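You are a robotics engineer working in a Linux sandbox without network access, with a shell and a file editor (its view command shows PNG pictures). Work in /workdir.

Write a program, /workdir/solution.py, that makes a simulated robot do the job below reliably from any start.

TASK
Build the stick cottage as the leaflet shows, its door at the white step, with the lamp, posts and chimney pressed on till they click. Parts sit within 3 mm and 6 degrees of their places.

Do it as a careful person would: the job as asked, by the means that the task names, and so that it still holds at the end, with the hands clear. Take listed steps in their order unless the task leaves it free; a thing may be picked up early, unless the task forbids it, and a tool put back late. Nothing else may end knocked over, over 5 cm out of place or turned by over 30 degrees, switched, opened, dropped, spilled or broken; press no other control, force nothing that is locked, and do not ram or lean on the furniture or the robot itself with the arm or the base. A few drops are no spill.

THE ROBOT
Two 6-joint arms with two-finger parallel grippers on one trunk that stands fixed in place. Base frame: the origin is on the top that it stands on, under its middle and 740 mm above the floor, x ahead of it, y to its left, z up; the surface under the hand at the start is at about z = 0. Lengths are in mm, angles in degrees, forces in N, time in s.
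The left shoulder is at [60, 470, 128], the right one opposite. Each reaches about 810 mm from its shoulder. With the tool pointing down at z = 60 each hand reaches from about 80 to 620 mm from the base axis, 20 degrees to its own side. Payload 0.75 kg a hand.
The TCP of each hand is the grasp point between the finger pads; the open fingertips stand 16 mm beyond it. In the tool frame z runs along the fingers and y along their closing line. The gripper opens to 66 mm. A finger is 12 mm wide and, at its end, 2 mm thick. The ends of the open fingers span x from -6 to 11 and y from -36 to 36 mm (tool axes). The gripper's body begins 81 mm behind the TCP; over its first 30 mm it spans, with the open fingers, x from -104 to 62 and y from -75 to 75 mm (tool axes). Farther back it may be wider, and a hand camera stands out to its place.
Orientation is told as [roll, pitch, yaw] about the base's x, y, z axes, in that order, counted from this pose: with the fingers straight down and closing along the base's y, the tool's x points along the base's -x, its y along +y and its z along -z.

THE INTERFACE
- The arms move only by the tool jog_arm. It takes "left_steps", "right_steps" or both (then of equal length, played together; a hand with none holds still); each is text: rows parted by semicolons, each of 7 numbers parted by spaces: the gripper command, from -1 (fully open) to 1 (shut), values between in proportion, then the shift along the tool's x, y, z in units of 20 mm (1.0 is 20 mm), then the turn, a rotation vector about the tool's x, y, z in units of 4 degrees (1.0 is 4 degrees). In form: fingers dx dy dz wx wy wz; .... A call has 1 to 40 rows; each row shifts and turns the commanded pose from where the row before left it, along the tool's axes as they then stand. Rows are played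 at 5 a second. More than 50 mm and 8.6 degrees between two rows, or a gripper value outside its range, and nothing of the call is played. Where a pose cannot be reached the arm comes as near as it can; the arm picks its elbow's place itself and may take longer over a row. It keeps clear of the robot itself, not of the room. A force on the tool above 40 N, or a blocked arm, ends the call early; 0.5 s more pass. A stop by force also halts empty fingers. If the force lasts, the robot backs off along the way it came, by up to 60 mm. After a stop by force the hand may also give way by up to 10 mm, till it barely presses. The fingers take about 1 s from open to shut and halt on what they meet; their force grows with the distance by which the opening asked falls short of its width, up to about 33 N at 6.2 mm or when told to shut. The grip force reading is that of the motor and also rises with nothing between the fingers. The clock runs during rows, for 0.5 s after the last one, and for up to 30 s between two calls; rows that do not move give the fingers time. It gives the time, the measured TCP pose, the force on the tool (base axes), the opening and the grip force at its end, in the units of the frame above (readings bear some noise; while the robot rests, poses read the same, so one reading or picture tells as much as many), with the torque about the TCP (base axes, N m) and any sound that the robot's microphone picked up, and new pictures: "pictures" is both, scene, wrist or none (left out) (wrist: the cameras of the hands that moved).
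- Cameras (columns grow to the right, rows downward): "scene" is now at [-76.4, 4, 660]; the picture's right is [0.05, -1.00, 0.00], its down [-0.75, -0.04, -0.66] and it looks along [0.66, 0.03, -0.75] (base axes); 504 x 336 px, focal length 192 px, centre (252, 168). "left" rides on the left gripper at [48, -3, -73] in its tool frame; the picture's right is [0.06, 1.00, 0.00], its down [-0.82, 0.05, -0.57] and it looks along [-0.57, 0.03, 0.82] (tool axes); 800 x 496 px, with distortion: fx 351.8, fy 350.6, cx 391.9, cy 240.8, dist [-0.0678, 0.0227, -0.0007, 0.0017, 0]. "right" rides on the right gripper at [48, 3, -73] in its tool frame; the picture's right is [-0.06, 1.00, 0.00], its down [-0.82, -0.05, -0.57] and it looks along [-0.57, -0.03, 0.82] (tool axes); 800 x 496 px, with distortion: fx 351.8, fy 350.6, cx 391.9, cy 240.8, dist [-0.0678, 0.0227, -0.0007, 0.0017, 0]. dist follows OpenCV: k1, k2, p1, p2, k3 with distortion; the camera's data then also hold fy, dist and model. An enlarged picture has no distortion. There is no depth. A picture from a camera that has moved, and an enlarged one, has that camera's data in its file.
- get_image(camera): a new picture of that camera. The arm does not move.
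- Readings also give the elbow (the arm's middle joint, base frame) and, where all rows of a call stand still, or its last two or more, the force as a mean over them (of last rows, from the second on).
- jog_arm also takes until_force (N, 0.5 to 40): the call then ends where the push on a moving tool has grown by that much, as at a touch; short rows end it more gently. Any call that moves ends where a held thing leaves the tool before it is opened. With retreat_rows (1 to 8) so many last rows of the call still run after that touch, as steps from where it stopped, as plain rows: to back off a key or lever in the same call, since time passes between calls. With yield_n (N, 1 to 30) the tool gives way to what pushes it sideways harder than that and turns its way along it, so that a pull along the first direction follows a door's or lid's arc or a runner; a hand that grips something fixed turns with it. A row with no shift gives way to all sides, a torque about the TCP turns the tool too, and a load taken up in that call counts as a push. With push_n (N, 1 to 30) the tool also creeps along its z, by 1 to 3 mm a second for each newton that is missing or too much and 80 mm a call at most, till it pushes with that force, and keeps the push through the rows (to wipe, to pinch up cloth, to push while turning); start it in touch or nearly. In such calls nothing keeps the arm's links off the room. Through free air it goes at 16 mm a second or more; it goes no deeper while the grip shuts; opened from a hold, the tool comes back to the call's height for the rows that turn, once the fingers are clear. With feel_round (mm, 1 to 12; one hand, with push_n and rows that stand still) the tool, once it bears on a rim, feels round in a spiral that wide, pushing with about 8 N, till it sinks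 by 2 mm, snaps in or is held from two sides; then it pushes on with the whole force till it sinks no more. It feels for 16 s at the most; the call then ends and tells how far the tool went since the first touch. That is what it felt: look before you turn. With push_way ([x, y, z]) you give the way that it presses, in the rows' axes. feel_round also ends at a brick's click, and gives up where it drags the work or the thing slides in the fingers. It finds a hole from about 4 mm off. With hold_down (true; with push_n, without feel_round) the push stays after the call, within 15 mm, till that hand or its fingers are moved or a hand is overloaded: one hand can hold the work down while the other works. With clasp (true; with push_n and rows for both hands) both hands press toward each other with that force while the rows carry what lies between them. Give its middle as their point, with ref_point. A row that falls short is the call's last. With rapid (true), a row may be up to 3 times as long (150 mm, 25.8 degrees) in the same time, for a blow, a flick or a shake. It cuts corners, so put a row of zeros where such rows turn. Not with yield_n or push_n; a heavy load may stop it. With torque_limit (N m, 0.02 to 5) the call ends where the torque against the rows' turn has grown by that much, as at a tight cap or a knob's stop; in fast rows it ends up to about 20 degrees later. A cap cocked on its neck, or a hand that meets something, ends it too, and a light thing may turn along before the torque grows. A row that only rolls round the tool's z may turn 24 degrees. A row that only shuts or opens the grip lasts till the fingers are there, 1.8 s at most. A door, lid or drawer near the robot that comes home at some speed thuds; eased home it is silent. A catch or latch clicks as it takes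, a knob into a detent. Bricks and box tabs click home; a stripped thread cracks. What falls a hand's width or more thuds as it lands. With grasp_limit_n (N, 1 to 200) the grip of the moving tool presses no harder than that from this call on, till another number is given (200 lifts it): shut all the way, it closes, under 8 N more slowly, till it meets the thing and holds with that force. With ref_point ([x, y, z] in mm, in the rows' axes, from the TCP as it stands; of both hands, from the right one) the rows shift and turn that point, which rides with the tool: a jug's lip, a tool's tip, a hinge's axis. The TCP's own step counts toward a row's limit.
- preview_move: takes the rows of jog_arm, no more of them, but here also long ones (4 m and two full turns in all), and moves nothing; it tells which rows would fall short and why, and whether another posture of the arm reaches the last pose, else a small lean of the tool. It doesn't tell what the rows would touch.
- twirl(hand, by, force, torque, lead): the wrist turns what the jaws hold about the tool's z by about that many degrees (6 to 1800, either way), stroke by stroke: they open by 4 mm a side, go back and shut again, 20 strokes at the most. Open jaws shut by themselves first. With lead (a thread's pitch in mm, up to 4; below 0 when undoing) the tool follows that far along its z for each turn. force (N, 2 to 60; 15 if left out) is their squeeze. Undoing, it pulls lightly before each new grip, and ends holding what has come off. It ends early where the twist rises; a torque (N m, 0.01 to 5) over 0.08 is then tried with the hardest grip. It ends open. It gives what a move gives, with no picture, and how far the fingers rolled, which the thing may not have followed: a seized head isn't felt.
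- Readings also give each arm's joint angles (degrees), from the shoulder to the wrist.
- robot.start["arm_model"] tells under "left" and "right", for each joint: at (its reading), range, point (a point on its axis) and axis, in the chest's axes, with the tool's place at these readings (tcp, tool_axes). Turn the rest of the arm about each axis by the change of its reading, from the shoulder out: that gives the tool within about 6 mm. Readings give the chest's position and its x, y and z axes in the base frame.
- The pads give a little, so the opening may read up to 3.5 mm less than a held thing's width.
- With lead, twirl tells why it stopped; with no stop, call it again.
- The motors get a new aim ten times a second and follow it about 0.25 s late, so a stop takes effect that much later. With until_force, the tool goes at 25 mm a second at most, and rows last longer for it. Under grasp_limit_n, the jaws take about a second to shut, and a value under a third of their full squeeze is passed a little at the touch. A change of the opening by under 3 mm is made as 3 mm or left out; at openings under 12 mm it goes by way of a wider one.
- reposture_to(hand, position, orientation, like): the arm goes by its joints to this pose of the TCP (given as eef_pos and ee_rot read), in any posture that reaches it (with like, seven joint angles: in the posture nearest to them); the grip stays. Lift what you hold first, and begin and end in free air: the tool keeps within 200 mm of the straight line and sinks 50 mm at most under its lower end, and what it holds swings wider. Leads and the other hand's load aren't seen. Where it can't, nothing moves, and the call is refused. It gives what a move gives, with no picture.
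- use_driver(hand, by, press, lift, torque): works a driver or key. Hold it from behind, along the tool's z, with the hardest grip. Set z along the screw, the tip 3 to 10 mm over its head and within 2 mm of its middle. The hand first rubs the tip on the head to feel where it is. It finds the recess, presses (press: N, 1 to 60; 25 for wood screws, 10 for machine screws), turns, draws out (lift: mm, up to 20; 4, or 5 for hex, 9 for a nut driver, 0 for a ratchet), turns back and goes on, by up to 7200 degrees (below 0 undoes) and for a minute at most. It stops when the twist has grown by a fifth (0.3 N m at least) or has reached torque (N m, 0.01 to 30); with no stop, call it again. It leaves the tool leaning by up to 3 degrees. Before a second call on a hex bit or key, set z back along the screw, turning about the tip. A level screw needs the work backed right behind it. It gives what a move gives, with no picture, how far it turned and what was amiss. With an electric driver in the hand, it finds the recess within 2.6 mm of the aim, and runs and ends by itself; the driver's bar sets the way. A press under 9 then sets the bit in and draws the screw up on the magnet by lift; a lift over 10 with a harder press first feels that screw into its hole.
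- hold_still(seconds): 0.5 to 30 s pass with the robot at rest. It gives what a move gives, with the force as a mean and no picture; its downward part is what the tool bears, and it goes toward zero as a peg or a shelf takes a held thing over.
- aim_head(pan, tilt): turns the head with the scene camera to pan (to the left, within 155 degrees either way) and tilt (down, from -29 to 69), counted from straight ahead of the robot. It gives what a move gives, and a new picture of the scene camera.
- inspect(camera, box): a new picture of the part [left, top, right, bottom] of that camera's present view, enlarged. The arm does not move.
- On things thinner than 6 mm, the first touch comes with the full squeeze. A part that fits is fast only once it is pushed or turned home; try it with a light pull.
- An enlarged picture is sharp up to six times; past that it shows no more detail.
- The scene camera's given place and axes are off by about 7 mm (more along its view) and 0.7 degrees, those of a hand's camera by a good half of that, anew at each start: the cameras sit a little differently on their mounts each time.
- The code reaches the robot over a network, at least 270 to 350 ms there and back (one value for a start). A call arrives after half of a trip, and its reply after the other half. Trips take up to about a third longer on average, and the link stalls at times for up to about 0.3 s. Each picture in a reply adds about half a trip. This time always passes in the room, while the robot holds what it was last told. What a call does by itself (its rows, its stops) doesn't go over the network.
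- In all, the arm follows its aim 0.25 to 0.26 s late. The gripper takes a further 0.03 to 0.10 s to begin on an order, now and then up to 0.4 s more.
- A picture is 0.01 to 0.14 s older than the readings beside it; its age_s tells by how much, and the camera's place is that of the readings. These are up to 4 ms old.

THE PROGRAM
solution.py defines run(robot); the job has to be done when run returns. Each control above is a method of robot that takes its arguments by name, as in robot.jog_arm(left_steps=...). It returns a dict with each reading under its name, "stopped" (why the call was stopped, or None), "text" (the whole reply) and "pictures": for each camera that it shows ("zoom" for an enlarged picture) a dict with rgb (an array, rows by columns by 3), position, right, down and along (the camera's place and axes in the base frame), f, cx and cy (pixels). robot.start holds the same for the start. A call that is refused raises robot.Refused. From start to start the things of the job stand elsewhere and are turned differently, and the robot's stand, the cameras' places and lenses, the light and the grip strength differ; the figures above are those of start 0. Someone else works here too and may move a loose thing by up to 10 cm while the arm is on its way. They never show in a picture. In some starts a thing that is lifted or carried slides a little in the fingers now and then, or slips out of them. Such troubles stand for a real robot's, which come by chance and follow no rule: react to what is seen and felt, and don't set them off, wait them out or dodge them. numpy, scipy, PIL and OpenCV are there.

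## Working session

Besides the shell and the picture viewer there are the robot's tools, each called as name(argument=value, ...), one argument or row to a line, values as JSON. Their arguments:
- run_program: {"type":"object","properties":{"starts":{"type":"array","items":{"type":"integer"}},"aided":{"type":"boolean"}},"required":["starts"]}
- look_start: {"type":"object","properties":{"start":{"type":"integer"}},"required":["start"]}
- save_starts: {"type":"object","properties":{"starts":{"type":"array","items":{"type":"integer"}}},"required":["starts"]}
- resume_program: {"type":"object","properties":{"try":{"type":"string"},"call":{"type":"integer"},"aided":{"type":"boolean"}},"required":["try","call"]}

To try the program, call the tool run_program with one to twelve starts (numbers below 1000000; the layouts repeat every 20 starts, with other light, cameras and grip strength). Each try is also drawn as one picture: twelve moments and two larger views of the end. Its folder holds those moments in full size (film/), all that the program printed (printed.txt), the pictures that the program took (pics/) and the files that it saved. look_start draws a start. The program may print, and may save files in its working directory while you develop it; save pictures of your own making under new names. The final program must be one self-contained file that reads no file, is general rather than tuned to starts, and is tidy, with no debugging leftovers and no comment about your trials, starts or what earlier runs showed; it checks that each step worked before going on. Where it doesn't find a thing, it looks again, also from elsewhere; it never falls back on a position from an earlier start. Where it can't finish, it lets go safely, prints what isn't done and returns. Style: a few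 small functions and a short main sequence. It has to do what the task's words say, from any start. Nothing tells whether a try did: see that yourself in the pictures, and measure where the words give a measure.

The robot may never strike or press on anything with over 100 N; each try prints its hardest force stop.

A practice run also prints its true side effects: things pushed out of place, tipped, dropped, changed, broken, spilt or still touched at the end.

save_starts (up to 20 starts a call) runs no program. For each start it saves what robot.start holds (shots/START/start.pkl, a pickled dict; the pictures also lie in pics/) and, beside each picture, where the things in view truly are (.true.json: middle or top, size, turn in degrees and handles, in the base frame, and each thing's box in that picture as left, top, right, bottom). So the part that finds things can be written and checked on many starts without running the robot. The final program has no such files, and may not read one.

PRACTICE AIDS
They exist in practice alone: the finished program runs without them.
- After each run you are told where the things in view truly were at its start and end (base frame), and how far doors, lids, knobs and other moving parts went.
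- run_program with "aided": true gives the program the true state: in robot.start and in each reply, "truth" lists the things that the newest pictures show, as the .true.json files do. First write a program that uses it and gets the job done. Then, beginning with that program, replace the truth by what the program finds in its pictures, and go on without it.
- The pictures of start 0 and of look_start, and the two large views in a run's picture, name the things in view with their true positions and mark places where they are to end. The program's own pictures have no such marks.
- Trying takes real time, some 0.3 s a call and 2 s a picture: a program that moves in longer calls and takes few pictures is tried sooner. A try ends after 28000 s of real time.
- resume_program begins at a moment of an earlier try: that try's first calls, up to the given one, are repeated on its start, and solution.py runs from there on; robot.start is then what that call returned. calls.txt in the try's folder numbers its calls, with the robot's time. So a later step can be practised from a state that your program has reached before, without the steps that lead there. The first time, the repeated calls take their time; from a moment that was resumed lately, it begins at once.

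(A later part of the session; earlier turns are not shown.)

View /tmp/a.png

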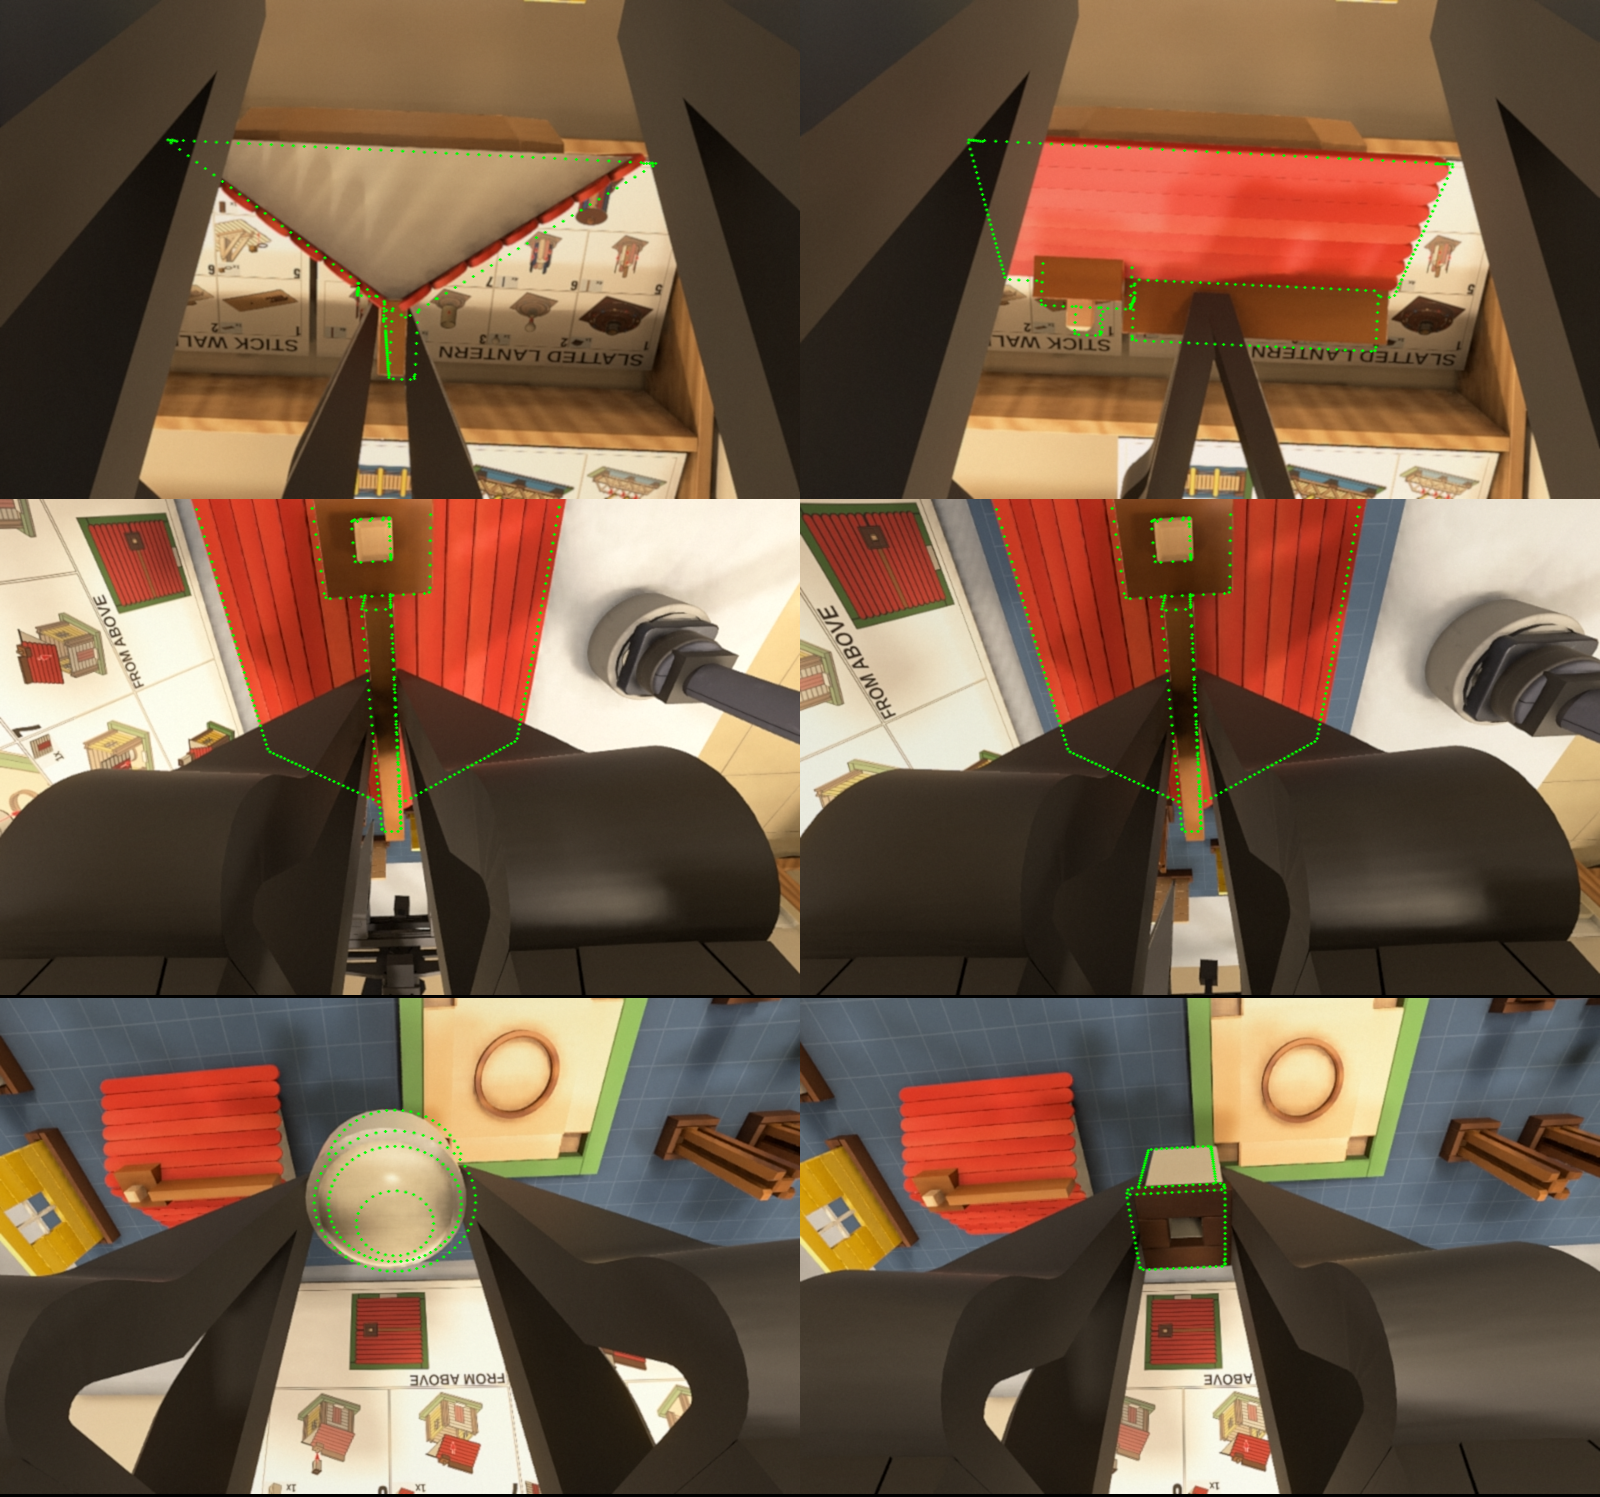

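```bash
cd /workdir; ls; ls dev; cat mk; cat py; wc -l dev/*.py; cat dev/p1_geometry.py dev/p2_shapes.py
```

```text
dev
mk
pics
py
runs
shots
solution.py
start0
arm0.py
base0.py
dbg.py
e1.py
e2.py
e3.py
e4.py
e5.py
e_lib.py
exp_servo.py
geo.py
hooks.py
kin0.py
lib0.py
load.py
mont.py
p1_geometry.py
p2_shapes.py
p3_vision.py
p4_hand.py
plot.py
v1.py
vis0.py
#!/bin/bash
cd /workdir/dev; cat p1_geometry.py p2_shapes.py p3_vision.py p4_hand.py "$@" > ../solution.py; cat p1_geometry.py p2_shapes.py p3_vision.py p4_hand.py hooks.py > v1.py
#!/bin/bash
PYTHONPATH=$PYTHONPATH:/workdir/dev:/workdir exec python3 "$@"
   19 dev/arm0.py
    8 dev/base0.py
   12 dev/dbg.py
   52 dev/e1.py
   99 dev/e2.py
   34 dev/e3.py
   43 dev/e4.py
   12 dev/e5.py
   58 dev/e_lib.py
   43 dev/exp_servo.py
   15 dev/geo.py
   23 dev/hooks.py
   25 dev/kin0.py
  137 dev/lib0.py
    3 dev/load.py
   11 dev/mont.py
   52 dev/p1_geometry.py
   63 dev/p2_shapes.py
  208 dev/p3_vision.py
  145 dev/p4_hand.py
   16 dev/plot.py
  491 dev/v1.py
  104 dev/vis0.py
 1673 total
"""Builds the stick cottage: lamp, four posts, four walls, roof and chimney, in the leaflet's order.

All places are in the frame of the craft board (origin under its middle, x away from the robot, z up
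from the table). The cameras find their own place from the grid printed on the board, and the parts
are measured by fitting their edges in the pictures.
"""
from functools import cache

import cv2
import numpy as np
from numpy.linalg import inv, norm
from scipy.spatial import ConvexHull
from scipy.spatial.transform import Rotation


# ---------------------------------------------------------------- poses

def frame(turn=np.eye(3), place=(0, 0, 0)):
    pose = np.eye(4)
    pose[:3, :3], pose[:3, 3] = turn, place
    return pose


def twist(v):
    """The pose for a shift (mm) and a rotation vector (degrees)."""
    return frame(Rotation.from_rotvec(v[3:], degrees=True).as_matrix(), v[:3])


def at(x=0, y=0, z=0, yaw=0):
    return twist([x, y, z, 0, 0, yaw])


def step(a, b):
    """The shift and rotation vector that lead from pose a to pose b, in a's axes."""
    d = inv(a) @ b
    return np.r_[d[:3, 3], Rotation.from_matrix(d[:3, :3]).as_rotvec(degrees=True)]


def apart(a, b):
    """The same in the axes that both poses are given in."""
    return (step(a, b).reshape(2, 3) @ a[:3, :3].T).ravel()


def shifted(pose, change):
    """The pose shifted, and turned about its own origin, along the axes that it is given in."""
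    return frame(twist(change)[:3, :3] @ pose[:3, :3], pose[:3, 3] + change[:3])


def moved(pose, points):
    return np.asarray(points) @ pose[:3, :3].T + pose[:3, 3]


# ---------------------------------------------------------------- shapes

def block(x0, x1, y0, y1, z0, z1):
    return [[(x0, y0, z), (x1, y0, z), (x1, y1, z), (x0, y1, z)] for z in (z0, z1)]


def square(width, z0, z1, x=0, y=0):
    return block(x - width / 2, x + width / 2, y - width / 2, y + width / 2, z0, z1)


def drum(*rims):
    angles = np.radians(np.arange(0, 360, 12))
    return [[(r * np.cos(a), r * np.sin(a), z) for a in angles] for r, z in rims]


class Shape:
    """Convex solids, each spanned by two rims, with points spread along their edges."""

    def __init__(self, *solids, spacing=2.5):
        solids = [np.array(s, float) for s in solids]
        self.corners = np.vstack([s.reshape(-1, 3) for s in solids])
        self.planes = [np.unique(ConvexHull(s.reshape(-1, 3)).equations.round(5), axis=0) for s in solids]
        edges = [(a, b) for s in solids for rim in s for a, b in zip(rim, np.roll(rim, 1, 0))]
        edges += [pair for s in solids if s.shape[1] <= 4 for pair in zip(*s)]
        points, tangents = [], []
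        for a, b in edges:
            count = int(np.ceil(norm(b - a) / spacing))
            points += [a + (b - a) * (i + 0.5) / count for i in range(count)]
            tangents += [(b - a) / norm(b - a)] * count
        self.points, self.tangents = np.array(points), np.array(tangents)

    def hides(self, pose, eye, points, margin=-0.2):
        """Which lines of sight from the eye to the points pass through the shape, grown by margin."""
        eye, points = moved(inv(pose), eye), moved(inv(pose), points)
        hidden = np.zeros(len(points), bool)
        for planes in self.planes:
            rate = (points - eye) @ planes[:, :3].T + 1e-9
            cross = (margin - planes[:, 3] - planes[:, :3] @ eye) / rate
            enter, leave = np.where(rate < 0, cross, 0).max(1), np.where(rate > 0, cross, 1).min(1)
            hidden |= np.maximum(enter, 0) < np.minimum(leave, 1)
        return hidden

    def gap(self, pose, points):
        """About how far the nearest of the points is from the shape; below zero inside it."""
        points = moved(inv(pose), points)
        return min((points @ planes[:, :3].T + planes[:, 3]).max(1).min() for planes in self.planes)


BOARD_HALF, BOARD_TOP = np.array([150, 370]), 19
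GRID_PITCH, GRID_PHASE = 20, np.array([0, 10])
POST_RACKS = [(45, 125), (-45, 125), (45, 180), (-45, 180)]
WALL_RACKS = [(62, 305), (-55, 245), (62, -315), (-55, -315)]
RACKS = Shape(*[square(27, 19, 31, x, y) for x, y in POST_RACKS],
              *[block(x - 46, x + 46, y - 7.5, y + 7.5, 19, 31) for x, y in WALL_RACKS])
PLOT = Shape(square(132, 0, 14), block(-65, -50.5, -16, 16, 14, 17), spacing=4)
LAMP = Shape(drum((20, 0), (20, 17)), drum((16.5, 17), (9, 24)))
POST = Shape(square(8, 0, 80), *[square(5.5, 0, 80, x, y) for x in (-5.25, 5.25) for y in (-5.25, 5.25)])
WALL = Shape(block(-40.5, 40.5, -2, 2, 0, 70))
CHIMNEY = Shape(square(17.6, 0, 27), square(20.6, 27, 30), spacing=1.5)
ROOF = Shape([[(-56, y, 8), (56, y, 8), (0, y, 46)] for y in (-55, 55)],
             block(-3, 3, -18.5, 50, 44, 61), square(24, 36, 51, 0, -31), square(7, 51, 60, 0, -31))
```

```bash
cd /workdir; cat dev/p3_vision.py dev/p4_hand.py
```

```text
# ---------------------------------------------------------------- vision

class View:
    """A picture with its lens; pose is the camera's place in the board's frame once that is known."""

    def __init__(self, picture, pose=None):
        self.rgb = np.asarray(picture["rgb"], np.float32)
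        self.focal = picture["f"]
        self.lens = np.array([[self.focal, 0, picture["cx"]],
                              [0, picture.get("fy", self.focal), picture["cy"]], [0, 0, 1]], float)
        self.dist = np.array(picture.get("dist", np.zeros(5)), float)
        axes = np.array([picture["right"], picture["down"], picture["along"]]).T
        self.read = frame(Rotation.from_matrix(axes).as_matrix(), picture["position"])
        self.pose = self.read if pose is None else pose
        red, green, blue = cv2.split(cv2.GaussianBlur(self.rgb, (0, 0), 1.2))
        self.blue = (blue > 1.08 * red + 2) & (blue > 0.92 * green)
        soft = cv2.GaussianBlur(np.sqrt(self.rgb + 10), (0, 0), 0.8)
        self.slopes = [cv2.Scharr(soft, -1, *axis) / 32 for axis in ((1, 0), (0, 1))]

    def pixels(self, points):
        """Where points of the board's frame show; those out of view lie far off the picture."""
        p = moved(inv(self.pose), points)
        x, y = np.clip(p[:, :2] / np.maximum(p[:, 2:], 1e-3), -1.6, 1.6).T
        k1, k2, p1, p2, k3 = self.dist
        r = x * x + y * y
        gain = 1 + r * (k1 + r * (k2 + r * k3))
        bent = np.c_[x * gain + 2 * p1 * x * y + p2 * (r + 2 * x * x), y * gain + p1 * (r + 2 * y * y) + 2 * p2 * x * y]
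        return bent * np.diag(self.lens)[:2] + self.lens[:2, 2]

    def rays(self, pixels):
        """Lines of sight in the camera's axes."""
        flat = cv2.undistortPointsIter(np.asarray(pixels, float).reshape(-1, 1, 2), self.lens, self.dist,
                                       None, None, (cv2.TERM_CRITERIA_COUNT, 12, 0)).reshape(-1, 2)
        return np.c_[flat, np.ones(len(flat))]

    def on_level(self, pixels, z):
        """The points at height z that show at these pixels."""
        ways = self.rays(pixels) @ self.pose[:3, :3].T
        return self.pose[:3, 3] + ways * (z - self.pose[2, 3]) / np.minimum(ways[:, 2:], -1e-3)

    def inside(self, pixels, border=4):
        return ((pixels > border) & (pixels < np.array(self.rgb.shape[1::-1]) - 1 - border)).all(1)


def grid_pieces(view):
    """Pieces of the printed grid: rays to their points, the piece of each point, and the board axis
    that it runs along."""
    width = 1.4
    x = np.arange(-6, 7)
    bell = np.exp(-x * x / 2 / width ** 2) / (width * np.sqrt(2 * np.pi))
    kernels = [bell, bell * x / width ** 2, bell * (x * x - bell @ (x * x)) / width ** 4]
    grey = np.log(view.rgb.mean(2) + 10)
    gx, gy, xx, yy, xy = [cv2.sepFilter2D(grey, -1, kernels[i], kernels[j])
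                          for i, j in ((1, 0), (0, 1), (2, 0), (0, 2), (1, 1))]
    unevenness = np.hypot((xx - yy) / 2, xy)
    ridge = np.maximum(unevenness - (xx + yy) / 2, 1e-9)
    angle = np.arctan2(2 * xy, xx - yy) / 2
    offset = (gy * np.cos(angle) - gx * np.sin(angle)) / ridge
    board = cv2.erode(view.blue.astype(np.uint8), np.ones((7, 7)), borderValue=0) > 0
    if board.sum() < 3000:
        return None
    line = board & (abs(offset) < 0.55) & (ridge > 0.4 * np.percentile(ridge[board], 95)) & (unevenness > 0.35 * ridge)
    rows, columns = np.nonzero(line)
    tangent = np.c_[np.cos(angle[line]), np.sin(angle[line])]
    pixels = np.c_[columns, rows] + tangent[:, ::-1] * [-1, 1] * offset[line][:, None]
    rays = view.rays(pixels)
    normals = np.cross(rays, view.rays(pixels + tangent)) @ view.pose[:3, :3].T
    along = (abs(normals[:, 1]) < abs(normals[:, 0])).astype(int)
    piece = np.zeros(len(rays), int)
    for axis in (0, 1):
        spots = rows[along == axis], columns[along == axis]
        mask = np.zeros(line.shape, np.uint8)
        mask[spots] = 1
        piece[along == axis] = 2 * cv2.connectedComponents(cv2.dilate(mask, np.ones((2, 2))))[1][spots] + axis
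    long = np.bincount(piece)[piece] >= 10
    return (rays[long], np.unique(piece[long], return_inverse=True)[1], along[long]) if long.sum() > 200 else None


def lock_on_grid(pose, rays, piece, along):
    """A rough camera pose, up to whole cells: its turn from the lines' directions, its height from their
    spacing and its place from their phase."""
    pose = pose.copy()
    moments = np.zeros((piece.max() + 1, 3, 3))
    np.add.at(moments, piece, rays[:, :, None] * rays[:, None, :])
    spread, axes = np.linalg.eigh(moments)
    ways = np.eye(3)[along[np.unique(piece, return_index=True)[1]]]
    trust = np.minimum(spread[:, 1] / np.percentile(spread[:, 1], 80), 1)
    for scale in (0.2, 0.15, 0.1, 0.07, 0.05, 0.03, 0.03, 0.02, 0.02):
        normals = axes[:, :, 0] @ pose[:3, :3].T
        miss, slope = (normals * ways).sum(1), np.cross(normals, ways)
        weighted = slope.T * trust / (1 + (miss / scale) ** 2) ** 2
        turn = np.linalg.solve(weighted @ slope + 1e-3 * np.eye(3), -weighted @ miss)
        pose[:3, :3] = Rotation.from_rotvec(turn).as_matrix() @ pose[:3, :3]
    sights = rays @ pose[:3, :3].T
    spots = (sights * np.eye(3)[1 - along]).sum(1) / -sights[:, 2]
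    heights = (pose[2, 3] - BOARD_TOP) * np.linspace(0.85, 1.15, 121)
    waves = np.exp(2j * np.pi / GRID_PITCH * heights[:, None] * spots) @ np.eye(2)[1 - along]
    best = abs(waves).sum(1).argmax()
    pose[2, 3] = BOARD_TOP + heights[best]
    pose[:2, 3] += wrapped(GRID_PHASE - np.angle(waves[best]) / 2 / np.pi * GRID_PITCH - pose[:2, 3])
    return pose


def wrapped(length):
    return (length + GRID_PITCH / 2) % GRID_PITCH - GRID_PITCH / 2


def settle_on_grid(pose, rays, along, focal):
    """The camera pose near this one that puts the points on the grid, the share of them that it does, and
    its covariance (mm and degrees, in the board's axes)."""
    across = np.eye(3)[1 - along]
    for scale in (5, 4, 3, 2, 1.5, 1, 1, 0.7, 0.7, 0.7):
        sights = rays @ pose[:3, :3].T
        depth = (BOARD_TOP - pose[2, 3]) / sights[:, 2]
        spots = sights * depth[:, None]
        slope = across - np.outer((sights * across).sum(1) / sights[:, 2], [0, 0, 1])
        in_pixels = focal / depth / norm(slope, axis=1)
        miss = wrapped(((spots + pose[:3, 3]) * across).sum(1) - GRID_PHASE[1 - along]) * in_pixels
        slope = np.c_[slope, np.radians(np.cross(spots, slope))] * in_pixels[:, None]
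        weighted = slope.T / (1 + (miss / scale) ** 2) ** 2
        spread = inv(weighted @ slope + 1e-3 * np.eye(6))
        pose = shifted(pose, -spread @ weighted @ miss)
    share = min(np.mean(abs(miss[along == axis]) < 1) if (along == axis).sum() > 40 else 0 for axis in (0, 1))
    return pose, share, 10 * spread


def right_cell(view, things):
    """The shift by whole cells after which the blue in the picture lies where the board should be bare."""
    pixels = np.mgrid[6:view.rgb.shape[1]:14, 6:view.rgb.shape[0]:14].reshape(2, -1).T
    spots = view.on_level(pixels[view.blue[pixels[:, 1], pixels[:, 0]]], BOARD_TOP)

    def wrongly_blue(shift):
        covered = (abs(spots + shift)[:, :2] > BOARD_HALF).any(1)
        for shape, pose in things:
            covered |= shape.hides(pose, view.pose[:3, 3] + shift, spots + shift)
        return covered.sum() + norm(shift) / 5

    return min((np.array([i, j, 0]) * GRID_PITCH for i in range(-2, 3) for j in range(-2, 3)), key=wrongly_blue)


def locate(view, things=None):
    """Corrects the camera's pose by the grid and gives its covariance, or None if the grid isn't made out.
    With things to go by, the pose may be some cells off beforehand."""
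    pieces = grid_pieces(view)
    if pieces is None:
        return None
    rays, _, along = pieces
    pose, share, spread = settle_on_grid(lock_on_grid(view.pose, *pieces) if things else view.pose, rays, along, view.focal)
    if share < 0.8 or norm(step(view.pose, pose)[3:]) > 12:
        return None
    view.pose = pose
    if things:
        view.pose = at(*right_cell(view, things)) @ pose
    return spread


def edge_marks(view, shape, pose, pivot, others, reach):
    """For each visible edge point: how it moves across its edge (pixels per mm and degree about the pivot),
    and the offsets and strengths of the picture's edges that lie within reach (mm) of it."""
    points, eye = moved(pose, shape.points), view.pose[:3, 3]
    pixels = view.pixels(points)
    tangent = view.pixels(moved(pose, shape.points + shape.tangents)) - pixels
    scale = view.focal / norm(points - eye, axis=1)
    seen = view.inside(pixels) & (norm(tangent, axis=1) > 0.12 * scale) & ~shape.hides(pose, eye, points)
    for other, place in others:
        seen &= ~other.hides(place, eye, points)
    if not seen.any():
        return np.zeros((0, 6)), np.zeros((0, 6)), np.zeros((0, 6))
    points, pixels, tangent = points[seen], pixels[seen], tangent[seen] / norm(tangent[seen], axis=1)[:, None]
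    normal = tangent[:, ::-1] * [-1, 1]
    slope = np.array([((view.pixels(moved(pivot @ twist(0.1 * unit) @ inv(pivot), points)) - pixels) * normal).sum(1) / 0.1
                      for unit in np.eye(6)]).T
    span = int(np.clip(reach * scale[seen].mean(), 5, 40))
    path = (pixels[:, None] + np.arange(-span, span + 1)[:, None] * normal[:, None]).astype(np.float32)
    gx, gy = [cv2.remap(s, path[..., 0], path[..., 1], cv2.INTER_LINEAR) for s in view.slopes]
    across, lengthwise = [norm(gx * d[:, :1, None] + gy * d[:, 1:, None], axis=2) for d in (normal, tangent)]
    before, here, after = across[:, :-2], across[:, 1:-1], across[:, 2:]
    strength = np.maximum(here - 1.5 * lengthwise[:, 1:-1] - 0.05, 0) * ((here > before) & (here >= after))
    offset = np.arange(1 - span, span) + (before - after) / np.minimum(2 * (before - 2 * here + after), -1e-6)
    best = np.argsort(-strength, axis=1)[:, :6]
    strength = np.take_along_axis(strength, best, 1)
    return slope, np.take_along_axis(offset, best, 1).clip(-span, span), strength / (strength + 0.4)


def fit(shape, pose, doubt, views, others=(), pivot=np.eye(4)):
    """Fits the shape's edges to the views. doubt is how far it may lie from pose (mm and degrees, along the
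    axes of pivot, a frame on the shape). Gives the pose, and the share of its edges that were found there."""
    doubt, change, share = np.array(doubt, float), np.zeros(6), 0
    first = pose
    for tries, widths in ((80, (5, 3.5, 2.5, 1.8, 1.3, 1, 1)), (1, (1.5, 1, 0.8, 0.8)), (1, (1, 0.7, 0.7))):
        reach = 2 + (tries > 1) * 2 * (doubt[:3].max() + doubt[3:].max() / 2)
        marks = [edge_marks(view, shape, pose, pose @ pivot, others, reach) for view in views]
        slope, offset, strength = map(np.vstack, zip(*marks))
        if len(slope) < 12:
            return first, 0
        trials = np.random.default_rng(0).normal(size=(tries, 6)) * doubt * np.linspace(0, 1.3, tries)[:, None]
        for width in widths:
            match = strength * np.exp(-0.5 * ((offset - (trials @ slope.T)[..., None]) / width) ** 2)
            total = match.sum(2) + 0.08
            weighted = slope.T * (match.sum(2) / total)[:, None] * 0.3 / width ** 2
            pull = ((match * offset).sum(2) / total) @ slope * 0.3 / width ** 2 - change / doubt ** 2
            trials = np.linalg.solve(weighted @ slope + np.diag(doubt ** -2), pull[..., None])[..., 0]
        best = (0.3 * np.log(total).sum(1) - 0.5 * (((trials + change) / doubt) ** 2).sum(1)).argmax()
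        change, share = change + trials[best], np.mean(total[best] > 0.2)
        pose = pose @ pivot @ twist(trials[best]) @ inv(pivot)
    return pose, share


# ---------------------------------------------------------------- arms

JOINTS = [0, 1, 3, 4, 5, 6]
SAG = np.array([0, 0.8, 0.6, 0, 0, 0])
DOWN = frame(np.diag([-1, 1, -1]))
TIP = at(3.3, 0, 16.4)
WIDE = 66


def finger_solids(opening, length):
    t, w = length / 37.5, opening / 2
    rims = (-5, 5, w, w + 1.5, 0), (-5 - 12 * t, 5 + 7.6 * t, w + 3 * t, w + 1.5 + 15.8 * t, -length)
    return [[[(x0, side * y0, z), (x1, side * y0, z), (x1, side * y1, z), (x0, side * y1, z)] for x0, x1, y0, y1, z in rims]
            for side in (-1, 1)]


@cache
def gripper(opening):
    """Fingers, slides, body and camera, in the frame of the point between the fingertips."""
    slides = [block(-30, 23, side * (opening / 2 + 3), side * (opening / 2 + 33), -98, -55) for side in (-1, 1)]
    return Shape(*finger_solids(opening, 60), *slides, block(-107, 59, -75, 75, -130, -98), block(30, 65, -22, 22, -120, -94), spacing=5)


class Chain:
    """The kinematics of one arm, up to the point between the fingertips, in the base frame."""

    def __init__(self, model, chest):
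        self.zero, self.range, self.point, self.axis = [np.array(model[key], float)[JOINTS]
                                                        for key in ("at", "range", "point", "axis")]
        self.point += chest
        self.axis /= norm(self.axis, axis=1)[:, None]
        axes = Rotation.from_matrix(np.transpose(model["tool_axes"])).as_matrix()
        self.tip = frame(axes, np.add(model["tcp"], chest)) @ TIP

    def forward(self, angles):
        """The pose, and how it changes with each joint."""
        pose, axes, points = np.eye(4), [], []
        turns = Rotation.from_rotvec(self.axis * (angles - self.zero)[:, None], degrees=True).as_matrix()
        for axis, point, turn in zip(self.axis, self.point, turns):
            axes.append(pose[:3, :3] @ axis)
            points.append(moved(pose, point))
            pose = pose @ frame(turn, point - turn @ point)
        pose = pose @ self.tip
        return pose, np.radians(np.c_[np.cross(axes, pose[:3, 3] - points), axes].T)

    def solve(self, goal, angles):
        """The joint angles near these that reach the goal, or None."""
        for _ in range(25):
            pose, slope = self.forward(angles)
            miss = np.r_[goal[:3, 3] - pose[:3, 3], Rotation.from_matrix(goal[:3, :3] @ pose[:3, :3].T).as_rotvec()]
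            change = np.linalg.lstsq(slope, miss, rcond=None)[0]
            angles = (angles + change / max(1, abs(change).max() / 30)).clip(*self.range.T)
            if abs(change).max() < 0.01:
                return angles
        return None


class Hand:
    """One arm with its camera. Its pose is that of the fingertips, in the board's frame. The errors of its
    six joint readings and of the board's place are learnt from every picture of the grid."""

    def __init__(self, robot, name, base):
        self.robot, self.name, self.base = robot, name, base
        self.chain = Chain(robot.start["arm_model"][name], robot.start["chest position"])
        self.opening, self.heading = WIDE, np.zeros(6)
        self.errors, self.doubt = np.zeros(9), np.diag([2, 0.7, 0.7, 3, 3, 3, 10, 10, 1]) ** 2
        self.take(robot.start)
        view = View(robot.start["pictures"][name])
        view.pose = inv(self.read) @ view.read
        self.eye = inv(fit(Shape(*finger_solids(WIDE, 37.5)), np.eye(4), [3, 3, 3, 0.3, 0.3, 0.3], [view])[0]) @ view.pose

    def take(self, reply):
        self.reply, self.width = reply, reply[self.name + "_gripper_width"]
        turn = Rotation.from_euler("xyz", reply[self.name + "_ee_rot"], degrees=True).as_matrix()
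        self.read = frame(turn, reply[self.name + "_eef_pos"]) @ DOWN @ TIP
        joints = np.array(reply[self.name + "_joint angles"])[JOINTS]
        finer = self.chain.solve(self.read, joints)
        self.angles = joints if finer is None else finer
        self.pose = self.pose_with(self.errors)

    def pose_with(self, errors):
        return at(*errors[6:]) @ self.base @ self.chain.forward(self.angles + errors[:6])[0]

    def angles_for(self, pose, near):
        angles = self.chain.solve(inv(at(*self.errors[6:]) @ self.base) @ pose, near + self.errors[:6])
        return None if angles is None else angles - self.errors[:6]

    def look(self, things=None):
        """A picture of the hand's camera, whose grid corrects the errors."""
        camera = self.pose @ self.eye
        view = View(self.robot.get_image(camera=self.name)["pictures"][self.name], camera)
        spread = locate(view, things)
        view.found = spread is not None  #dbg
        if spread is not None:
            miss = apart(camera, view.pose)
            slope = np.array([apart(camera, self.pose_with(self.errors + 0.01 * unit) @ self.eye) for unit in np.eye(9)]).T / 0.01
            weight = inv(slope @ self.doubt @ slope.T + spread + np.diag([0.2] * 3 + [0.06] * 3) ** 2)
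            print('      look', self.name, miss, np.sqrt(np.diag(spread)), round(miss @ weight @ miss, 1))  #dbg
            if miss @ weight @ miss < 150:
                gain = self.doubt @ slope.T @ weight
                self.errors = self.errors + gain @ miss
                self.doubt = self.doubt - gain @ slope @ self.doubt + np.diag([0.01] * 3 + [0.03] * 3 + [0.1] * 3) ** 2
                self.pose = self.pose_with(self.errors)
        view.pose = self.pose @ self.eye
        return view

    def play(self, steps, **options):
        rows = [np.r_[1 - 2 * self.opening / WIDE, s[:3] / 20, s[3:] / 4] for s in steps]
        text = "; ".join(" ".join(f"{value:.5f}" for value in row) for row in rows)
        self.take(self.robot.jog_arm(**{self.name + "_steps": text}, **options))

    def grip(self, opening, **options):
        self.opening = opening
        self.play([np.zeros(6)] * 3, **options)

    def go(self, *goals, pace=25, **options):
        """Moves along straight lines, by about pace mm a row. Each joint that turns back is led by its slack."""
        path = [self.pose]
        for goal in goals:
            start, way = path[-1], step(path[-1], goal)
            count = int(np.ceil(max(norm(way[:3]) / pace, norm(way[3:]) / 5.5, 0.01)))
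            path += [start @ twist(way * (t - 0.5 * np.sin(2 * np.pi * t) / 2 / np.pi)) for t in np.arange(1, count + 1) / count]
        slack = np.array([0.3, 0.0013 * norm(self.read[:2, 3] - self.chain.point[1, :2]), 0.33, 0.15, 0.2, 0.33])
        angles = turned = self.angles
        aims = [angles - SAG + slack * self.heading]
        for pose in path[1:]:
            angles = self.angles_for(pose, angles)
            if angles is None:
                raise Trouble(f"the {self.name} arm does not reach that far")
            moving = abs(angles - turned) > 0.06
            self.heading, turned = np.where(moving, np.sign(angles - turned), self.heading), np.where(moving, angles, turned)
            aims.append(angles - SAG + slack * self.heading)
        aims = [self.chain.forward(aim)[0] @ inv(TIP) for aim in aims]
        steps = [step(a, b) for a, b in zip(aims, aims[1:])] + [np.zeros(6)] * 2
        for first in range(0, len(steps), 40):
            self.play(steps[first:first + 40], **options)
            if self.reply["stopped"]:
                return False
        return True


class Trouble(Exception):
    pass
```

```bash
cd /workdir; cat dev/hooks.py dev/e_lib.py; sed -n '/^def take/,$p' dev/e2.py
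```

```text
# ---------------------------------------------------------------- dev hooks
import pickle
np.set_printoptions(precision=2, suppress=True, linewidth=200)
LOG = []
def overlay(view,items,others=(),scale=1,crop=None,size=None):
    I=cv2.resize(view.rgb.astype(np.uint8),None,fx=scale,fy=scale,interpolation=cv2.INTER_CUBIC); allp=[]
    for (shape,pose),col in zip(items,[(0,255,0),(255,0,255),(0,255,255),(255,255,0)]*6):
        P=moved(pose,shape.points); eye=view.pose[:3,3]; ok=~shape.hides(pose,eye,P)
        for o,pl in others: ok&=~o.hides(pl,eye,P)
        px=view.pixels(P); ok&=view.inside(px); allp.append(px[ok])
        for u in px[ok]: cv2.circle(I,tuple(int(round(x)) for x in ((u+.5)*scale-.5)*16),int(14*max(1,scale/2.5)),col,-1,cv2.LINE_AA,4)
    if crop and len(allp[0]):
        lo,hi=allp[0].min(0),allp[0].max(0); c=(lo+hi)/2*scale; r=max(hi-lo)*scale/2+crop*scale
        I=cv2.getRectSubPix(I,(int(2*r),int(2*r)),tuple(float(x) for x in c))
    if size: I=cv2.resize(I,(size,int(size*I.shape[0]/I.shape[1])),interpolation=cv2.INTER_AREA)
    return I
def snap(name,I): cv2.imwrite(name+'.png',I[...,::-1])
def six(p): return step(np.eye(4),p)
def state(tag,h):
    r=h.reply; extra=[l for l in r['text'].split('\n') if not l.startswith(('left_','right_','time','chest','head')) and 'joints allow' not in l]
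    print(f"{tag} t={r['time']} {six(h.pose)[:3]} rot {six(h.pose@inv(DOWN))[3:]} F {r[h.name+'_contact_force']} w {h.width} g {r[h.name+'_grasp_force']} elbow {h.angles[2]:.0f}",r['stopped'] or '',' | '.join(extra)[:300])
def find_board(robot):
    view = View(robot.start["pictures"]["scene"]); view.pose = view.read
    red, green, blue = cv2.split(view.rgb)
    mask = ((green > 1.05 * red) & (green > 1.25 * blue) & (green>50)).astype(np.uint8)
    spots = view.on_level(np.argwhere(mask)[:, ::-1], 33)
    spots = spots[norm(spots - np.median(spots, 0), axis=1) < 130]
    return at(*((np.percentile(spots,3,0)+np.percentile(spots,97,0))/2)[:2])
def zoom(robot, camera, view, centre, radius):
    px = view.pixels([centre])[0]; r = radius * view.focal / norm(centre - view.pose[:3, 3])
    z = View(robot.inspect(camera=camera, box=[int(x) for x in np.clip(np.r_[px-r,px+r],0,view.rgb.shape[1::-1]*2)])["pictures"]["zoom"]); z.pose = view.pose
    return z
def grasp(point, reach, yaw=0, lean=0): return at(*point,yaw) @ twist([0,0,0,0,-lean,0]) @ DOWN @ at(z=reach)
class Part:
    def __init__(s,name,shape,pose,goals,hand,point,reach,yaws,width,depth):
        s.__dict__.update(locals())
def kit():
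    P=[Part('lamp',LAMP,at(-90,-150,19),[at(0,0,33,a) for a in range(0,360,30)],'right',(0,0,12.5),5,range(0,360,30),40,5)]
    for r,g in zip(POST_RACKS,[(45,-45),(-45,-45),(45,45),(-45,45)]):
        P.append(Part('post',POST,at(*r,19),[at(*g,23,a) for a in range(0,360,90)],'left',(0,0,64),8,range(0,360,90),16,10))
    for n,r,g,h in zip(('plain','winL','winR','door'),WALL_RACKS,([at(45,0,33,90),at(45,0,33,-90)],[at(0,45,33),at(0,45,33,180)],[at(0,-45,33),at(0,-45,33,180)],[at(-45,0,33,90)]),('left','left','right','right')):
        P.append(Part(n,WALL,at(*r,19),g,h,(0,0,58),8,(0,180),4,70))
    P.append(Part('roof',ROOF,at(45,-195,19),[at(0,0,97)],'right',(0,5,54),5,(90,270),6,8))
    P.append(Part('chimney',CHIMNEY,at(-90,-235,19),[at(0,-31,148,a) for a in range(0,360,90)],'right',(0,0,18),8,range(0,360,90),19,10))
    return P
class Site:
    def __init__(s,robot):
        s.robot=robot; B=find_board(robot); s.parts=kit()
        s.scene=View(robot.start["pictures"]["scene"]); s.scene.pose=inv(B)@s.scene.read
        s.hands={n:Hand(robot,n,inv(B)) for n in ('left','right')}
        for h in s.hands.values(): h.look(s.things())
        s.hands['right'].go(at(0,-280,220)@DOWN); s.hands['left'].go(at(0,280,220)@DOWN)
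        z=zoom(robot,'scene',s.scene,np.array([0,0,19.]),150); ok=locate(z,s.things()); s.scene.pose=z.pose
    def things(s,but=None): return [(RACKS,at()),(PLOT,at(z=19))]+[(p.shape,p.pose) for p in s.parts if p is not but]
    def gap(s,points,but=None): return min([points[:,2].min()-19]+[sh.gap(p,points) for sh,p in s.things(but)])
    def elbow(s,h,pose):
        d=(inv(h.base)@pose)[:2,3]-h.chain.point[1,:2]; w=-np.degrees(np.arctan2(d[1],d[0])); x=-pose[:3,0]; yaw=np.degrees(np.arctan2(x[1],x[0]))
        q=h.angles_for(pose,np.array([w,20,70,0,90,(w+yaw+180)%360-180]))
        return -1 if q is None or abs(q[5])>150 else q[2]
    def plan(s,h,part):
        for lean in range(0,50,5):
            found=[]
            for yaw in part.yaws:
                G=grasp(part.point,part.reach,yaw,lean)
                if s.elbow(h,at(z=45)@part.pose@G)<35 or s.gap(moved(part.pose@G,gripper(min(66,part.width+20)).points),part)<4: continue
                for goal in part.goals:
                    e=s.elbow(h,at(z=part.depth+8)@goal@G)
                    if e>=40 and s.gap(moved(goal@G,gripper(min(66,part.width+12)).points),part)>1:
                        turn=norm(step(part.pose,goal)[3:]); facing=-(goal@G)[0,0]
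                        found.append((turn/90-facing+0.5*(part.pose@G)[0,0]-e/30,lean,yaw,e,G,goal))
            if found: return min(found,key=lambda f:f[0])[1:]
        raise Trouble('no plan')
    def travel(s,h,goal,part=None,held=None):
        pts=gripper(round(h.width)).points
        if part is not None: pts=np.vstack([pts,moved(held,part.shape.points)])
        for z in np.arange(max(h.pose[2,3],goal[2,3]),330,8):
            a,b=at(z=z-h.pose[2,3])@h.pose,at(z=z-goal[2,3])@goal; way=step(a,b)
            if all(s.gap(moved(a@twist(way*t),pts),part)>10 for t in np.linspace(0,1,30)): break
        h.go(a,b,goal)
def take(S,part,k):
    h=S.hands[part.hand]; lean,yaw,e,G,goal=S.plan(h,part); print('=====',part.name,'lean',lean,'yaw',yaw,'elbow',e,six(goal))
    h.grip(min(66,part.width+20)); top=part.shape.corners[:,2].max()-G[2,3]
    S.travel(h,at(z=top+18)@part.pose@G); v=h.look()
    others=lambda:S.things(part)+[(gripper(round(h.width)),h.pose)]
    P,sh=fit(part.shape,part.pose,[2,2,.01,.3,.3,2],[v],others()); print(' seen',v.found,step(part.pose,P),round(sh,2)); part.pose=P
    h.go(at(z=top+2)@P@G); h.go(P@G,pace=10); v=h.look(); print(' at grasp',step(P@G,h.pose),v.found)
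    h.grip(0); state(' closed',h); v=h.look()
    P,sh=fit(part.shape,P,[1,1,.01,.5,.5,1],[v],others()); held=inv(h.pose)@P; print(' held',step(inv(G),held),round(sh,2)); snap(f'closed{k}',overlay(v,[(part.shape,P)],others()))
    h.go(at(z=20)@h.pose,pace=10); state(' lifted',h)
    return h,held,goal
def put(S,part,k,h,held,goal):
    others=lambda:S.things(part)+[(gripper(round(h.width)),h.pose)]
    hover=at(z=part.depth+5)@goal; piv=at(*part.point)
    S.travel(h,at(z=8)@hover@inv(held),part,held); h.go(hover@inv(held),pace=5)
    def see(tag,name=None):
        v=h.look(); P0=h.pose@held; z=zoom(S.robot,'scene',S.scene,moved(P0,[0,0,30]),65)
        P1,s1=fit(part.shape,P0,[1,1,1,1.5,1.5,1.5],[v],others(),piv); P,s2=fit(part.shape,P0,[1,1,1,1.5,1.5,1.5],[v,z],others(),piv)
        print(' ',tag,v.found,step(goal,P0),step(goal,P1),step(goal,P),round(s1,2),round(s2,2))
        if name: snap(name,overlay(v,[(part.shape,P),(PLOT,at(z=19))],others())); snap(name+'z',overlay(z,[(part.shape,P),(PLOT,at(z=19))],others()))
        return P
    for it in range(6):
        P=see('hover',f'hover{k}' if it==0 else None); held=inv(h.pose)@P; e=step(goal,P)
        if norm(e[:2])<.8 and abs(e[3:]).max()<1: break
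        h.go(hover@inv(held))
    h.go(at(z=max(0,part.depth-10))@goal@inv(held),pace=3); state(' down',h); P=see('down')
    if part.depth>30:
        h.go(goal@inv(held),pace=6); state(' down',h); P=see('down')
    way=list(h.pose[:3,:3].T@[0,0,-1])
    h.play([np.zeros(6)]*8,push_n=24 if part.name in('lamp','post','chimney') else 5,push_way=way)
    state(' pushed',h); P=see('pushed',f'pushed{k}')
    h.grip(min(66,part.width+14)); state(' open',h); h.go(at(z=45)@h.pose,pace=12); v=h.look(); P,s=fit(part.shape,goal,[1,1,2,1.5,1.5,1.5],[v],others()); print('  final',step(goal,P),round(s,2))
    part.pose=P
def run(robot):
    S=Site(robot)
    for k,part in enumerate(S.parts):
        if k and S.parts[k-1].hand!=part.hand:
            o=S.hands[S.parts[k-1].hand]; S.travel(o,at(0,280 if o.name=='left' else -280,180)@DOWN)
        put(S,part,k,*take(S,part,k))
    S.travel(S.hands['right'],at(0,-280,220)@DOWN)
```

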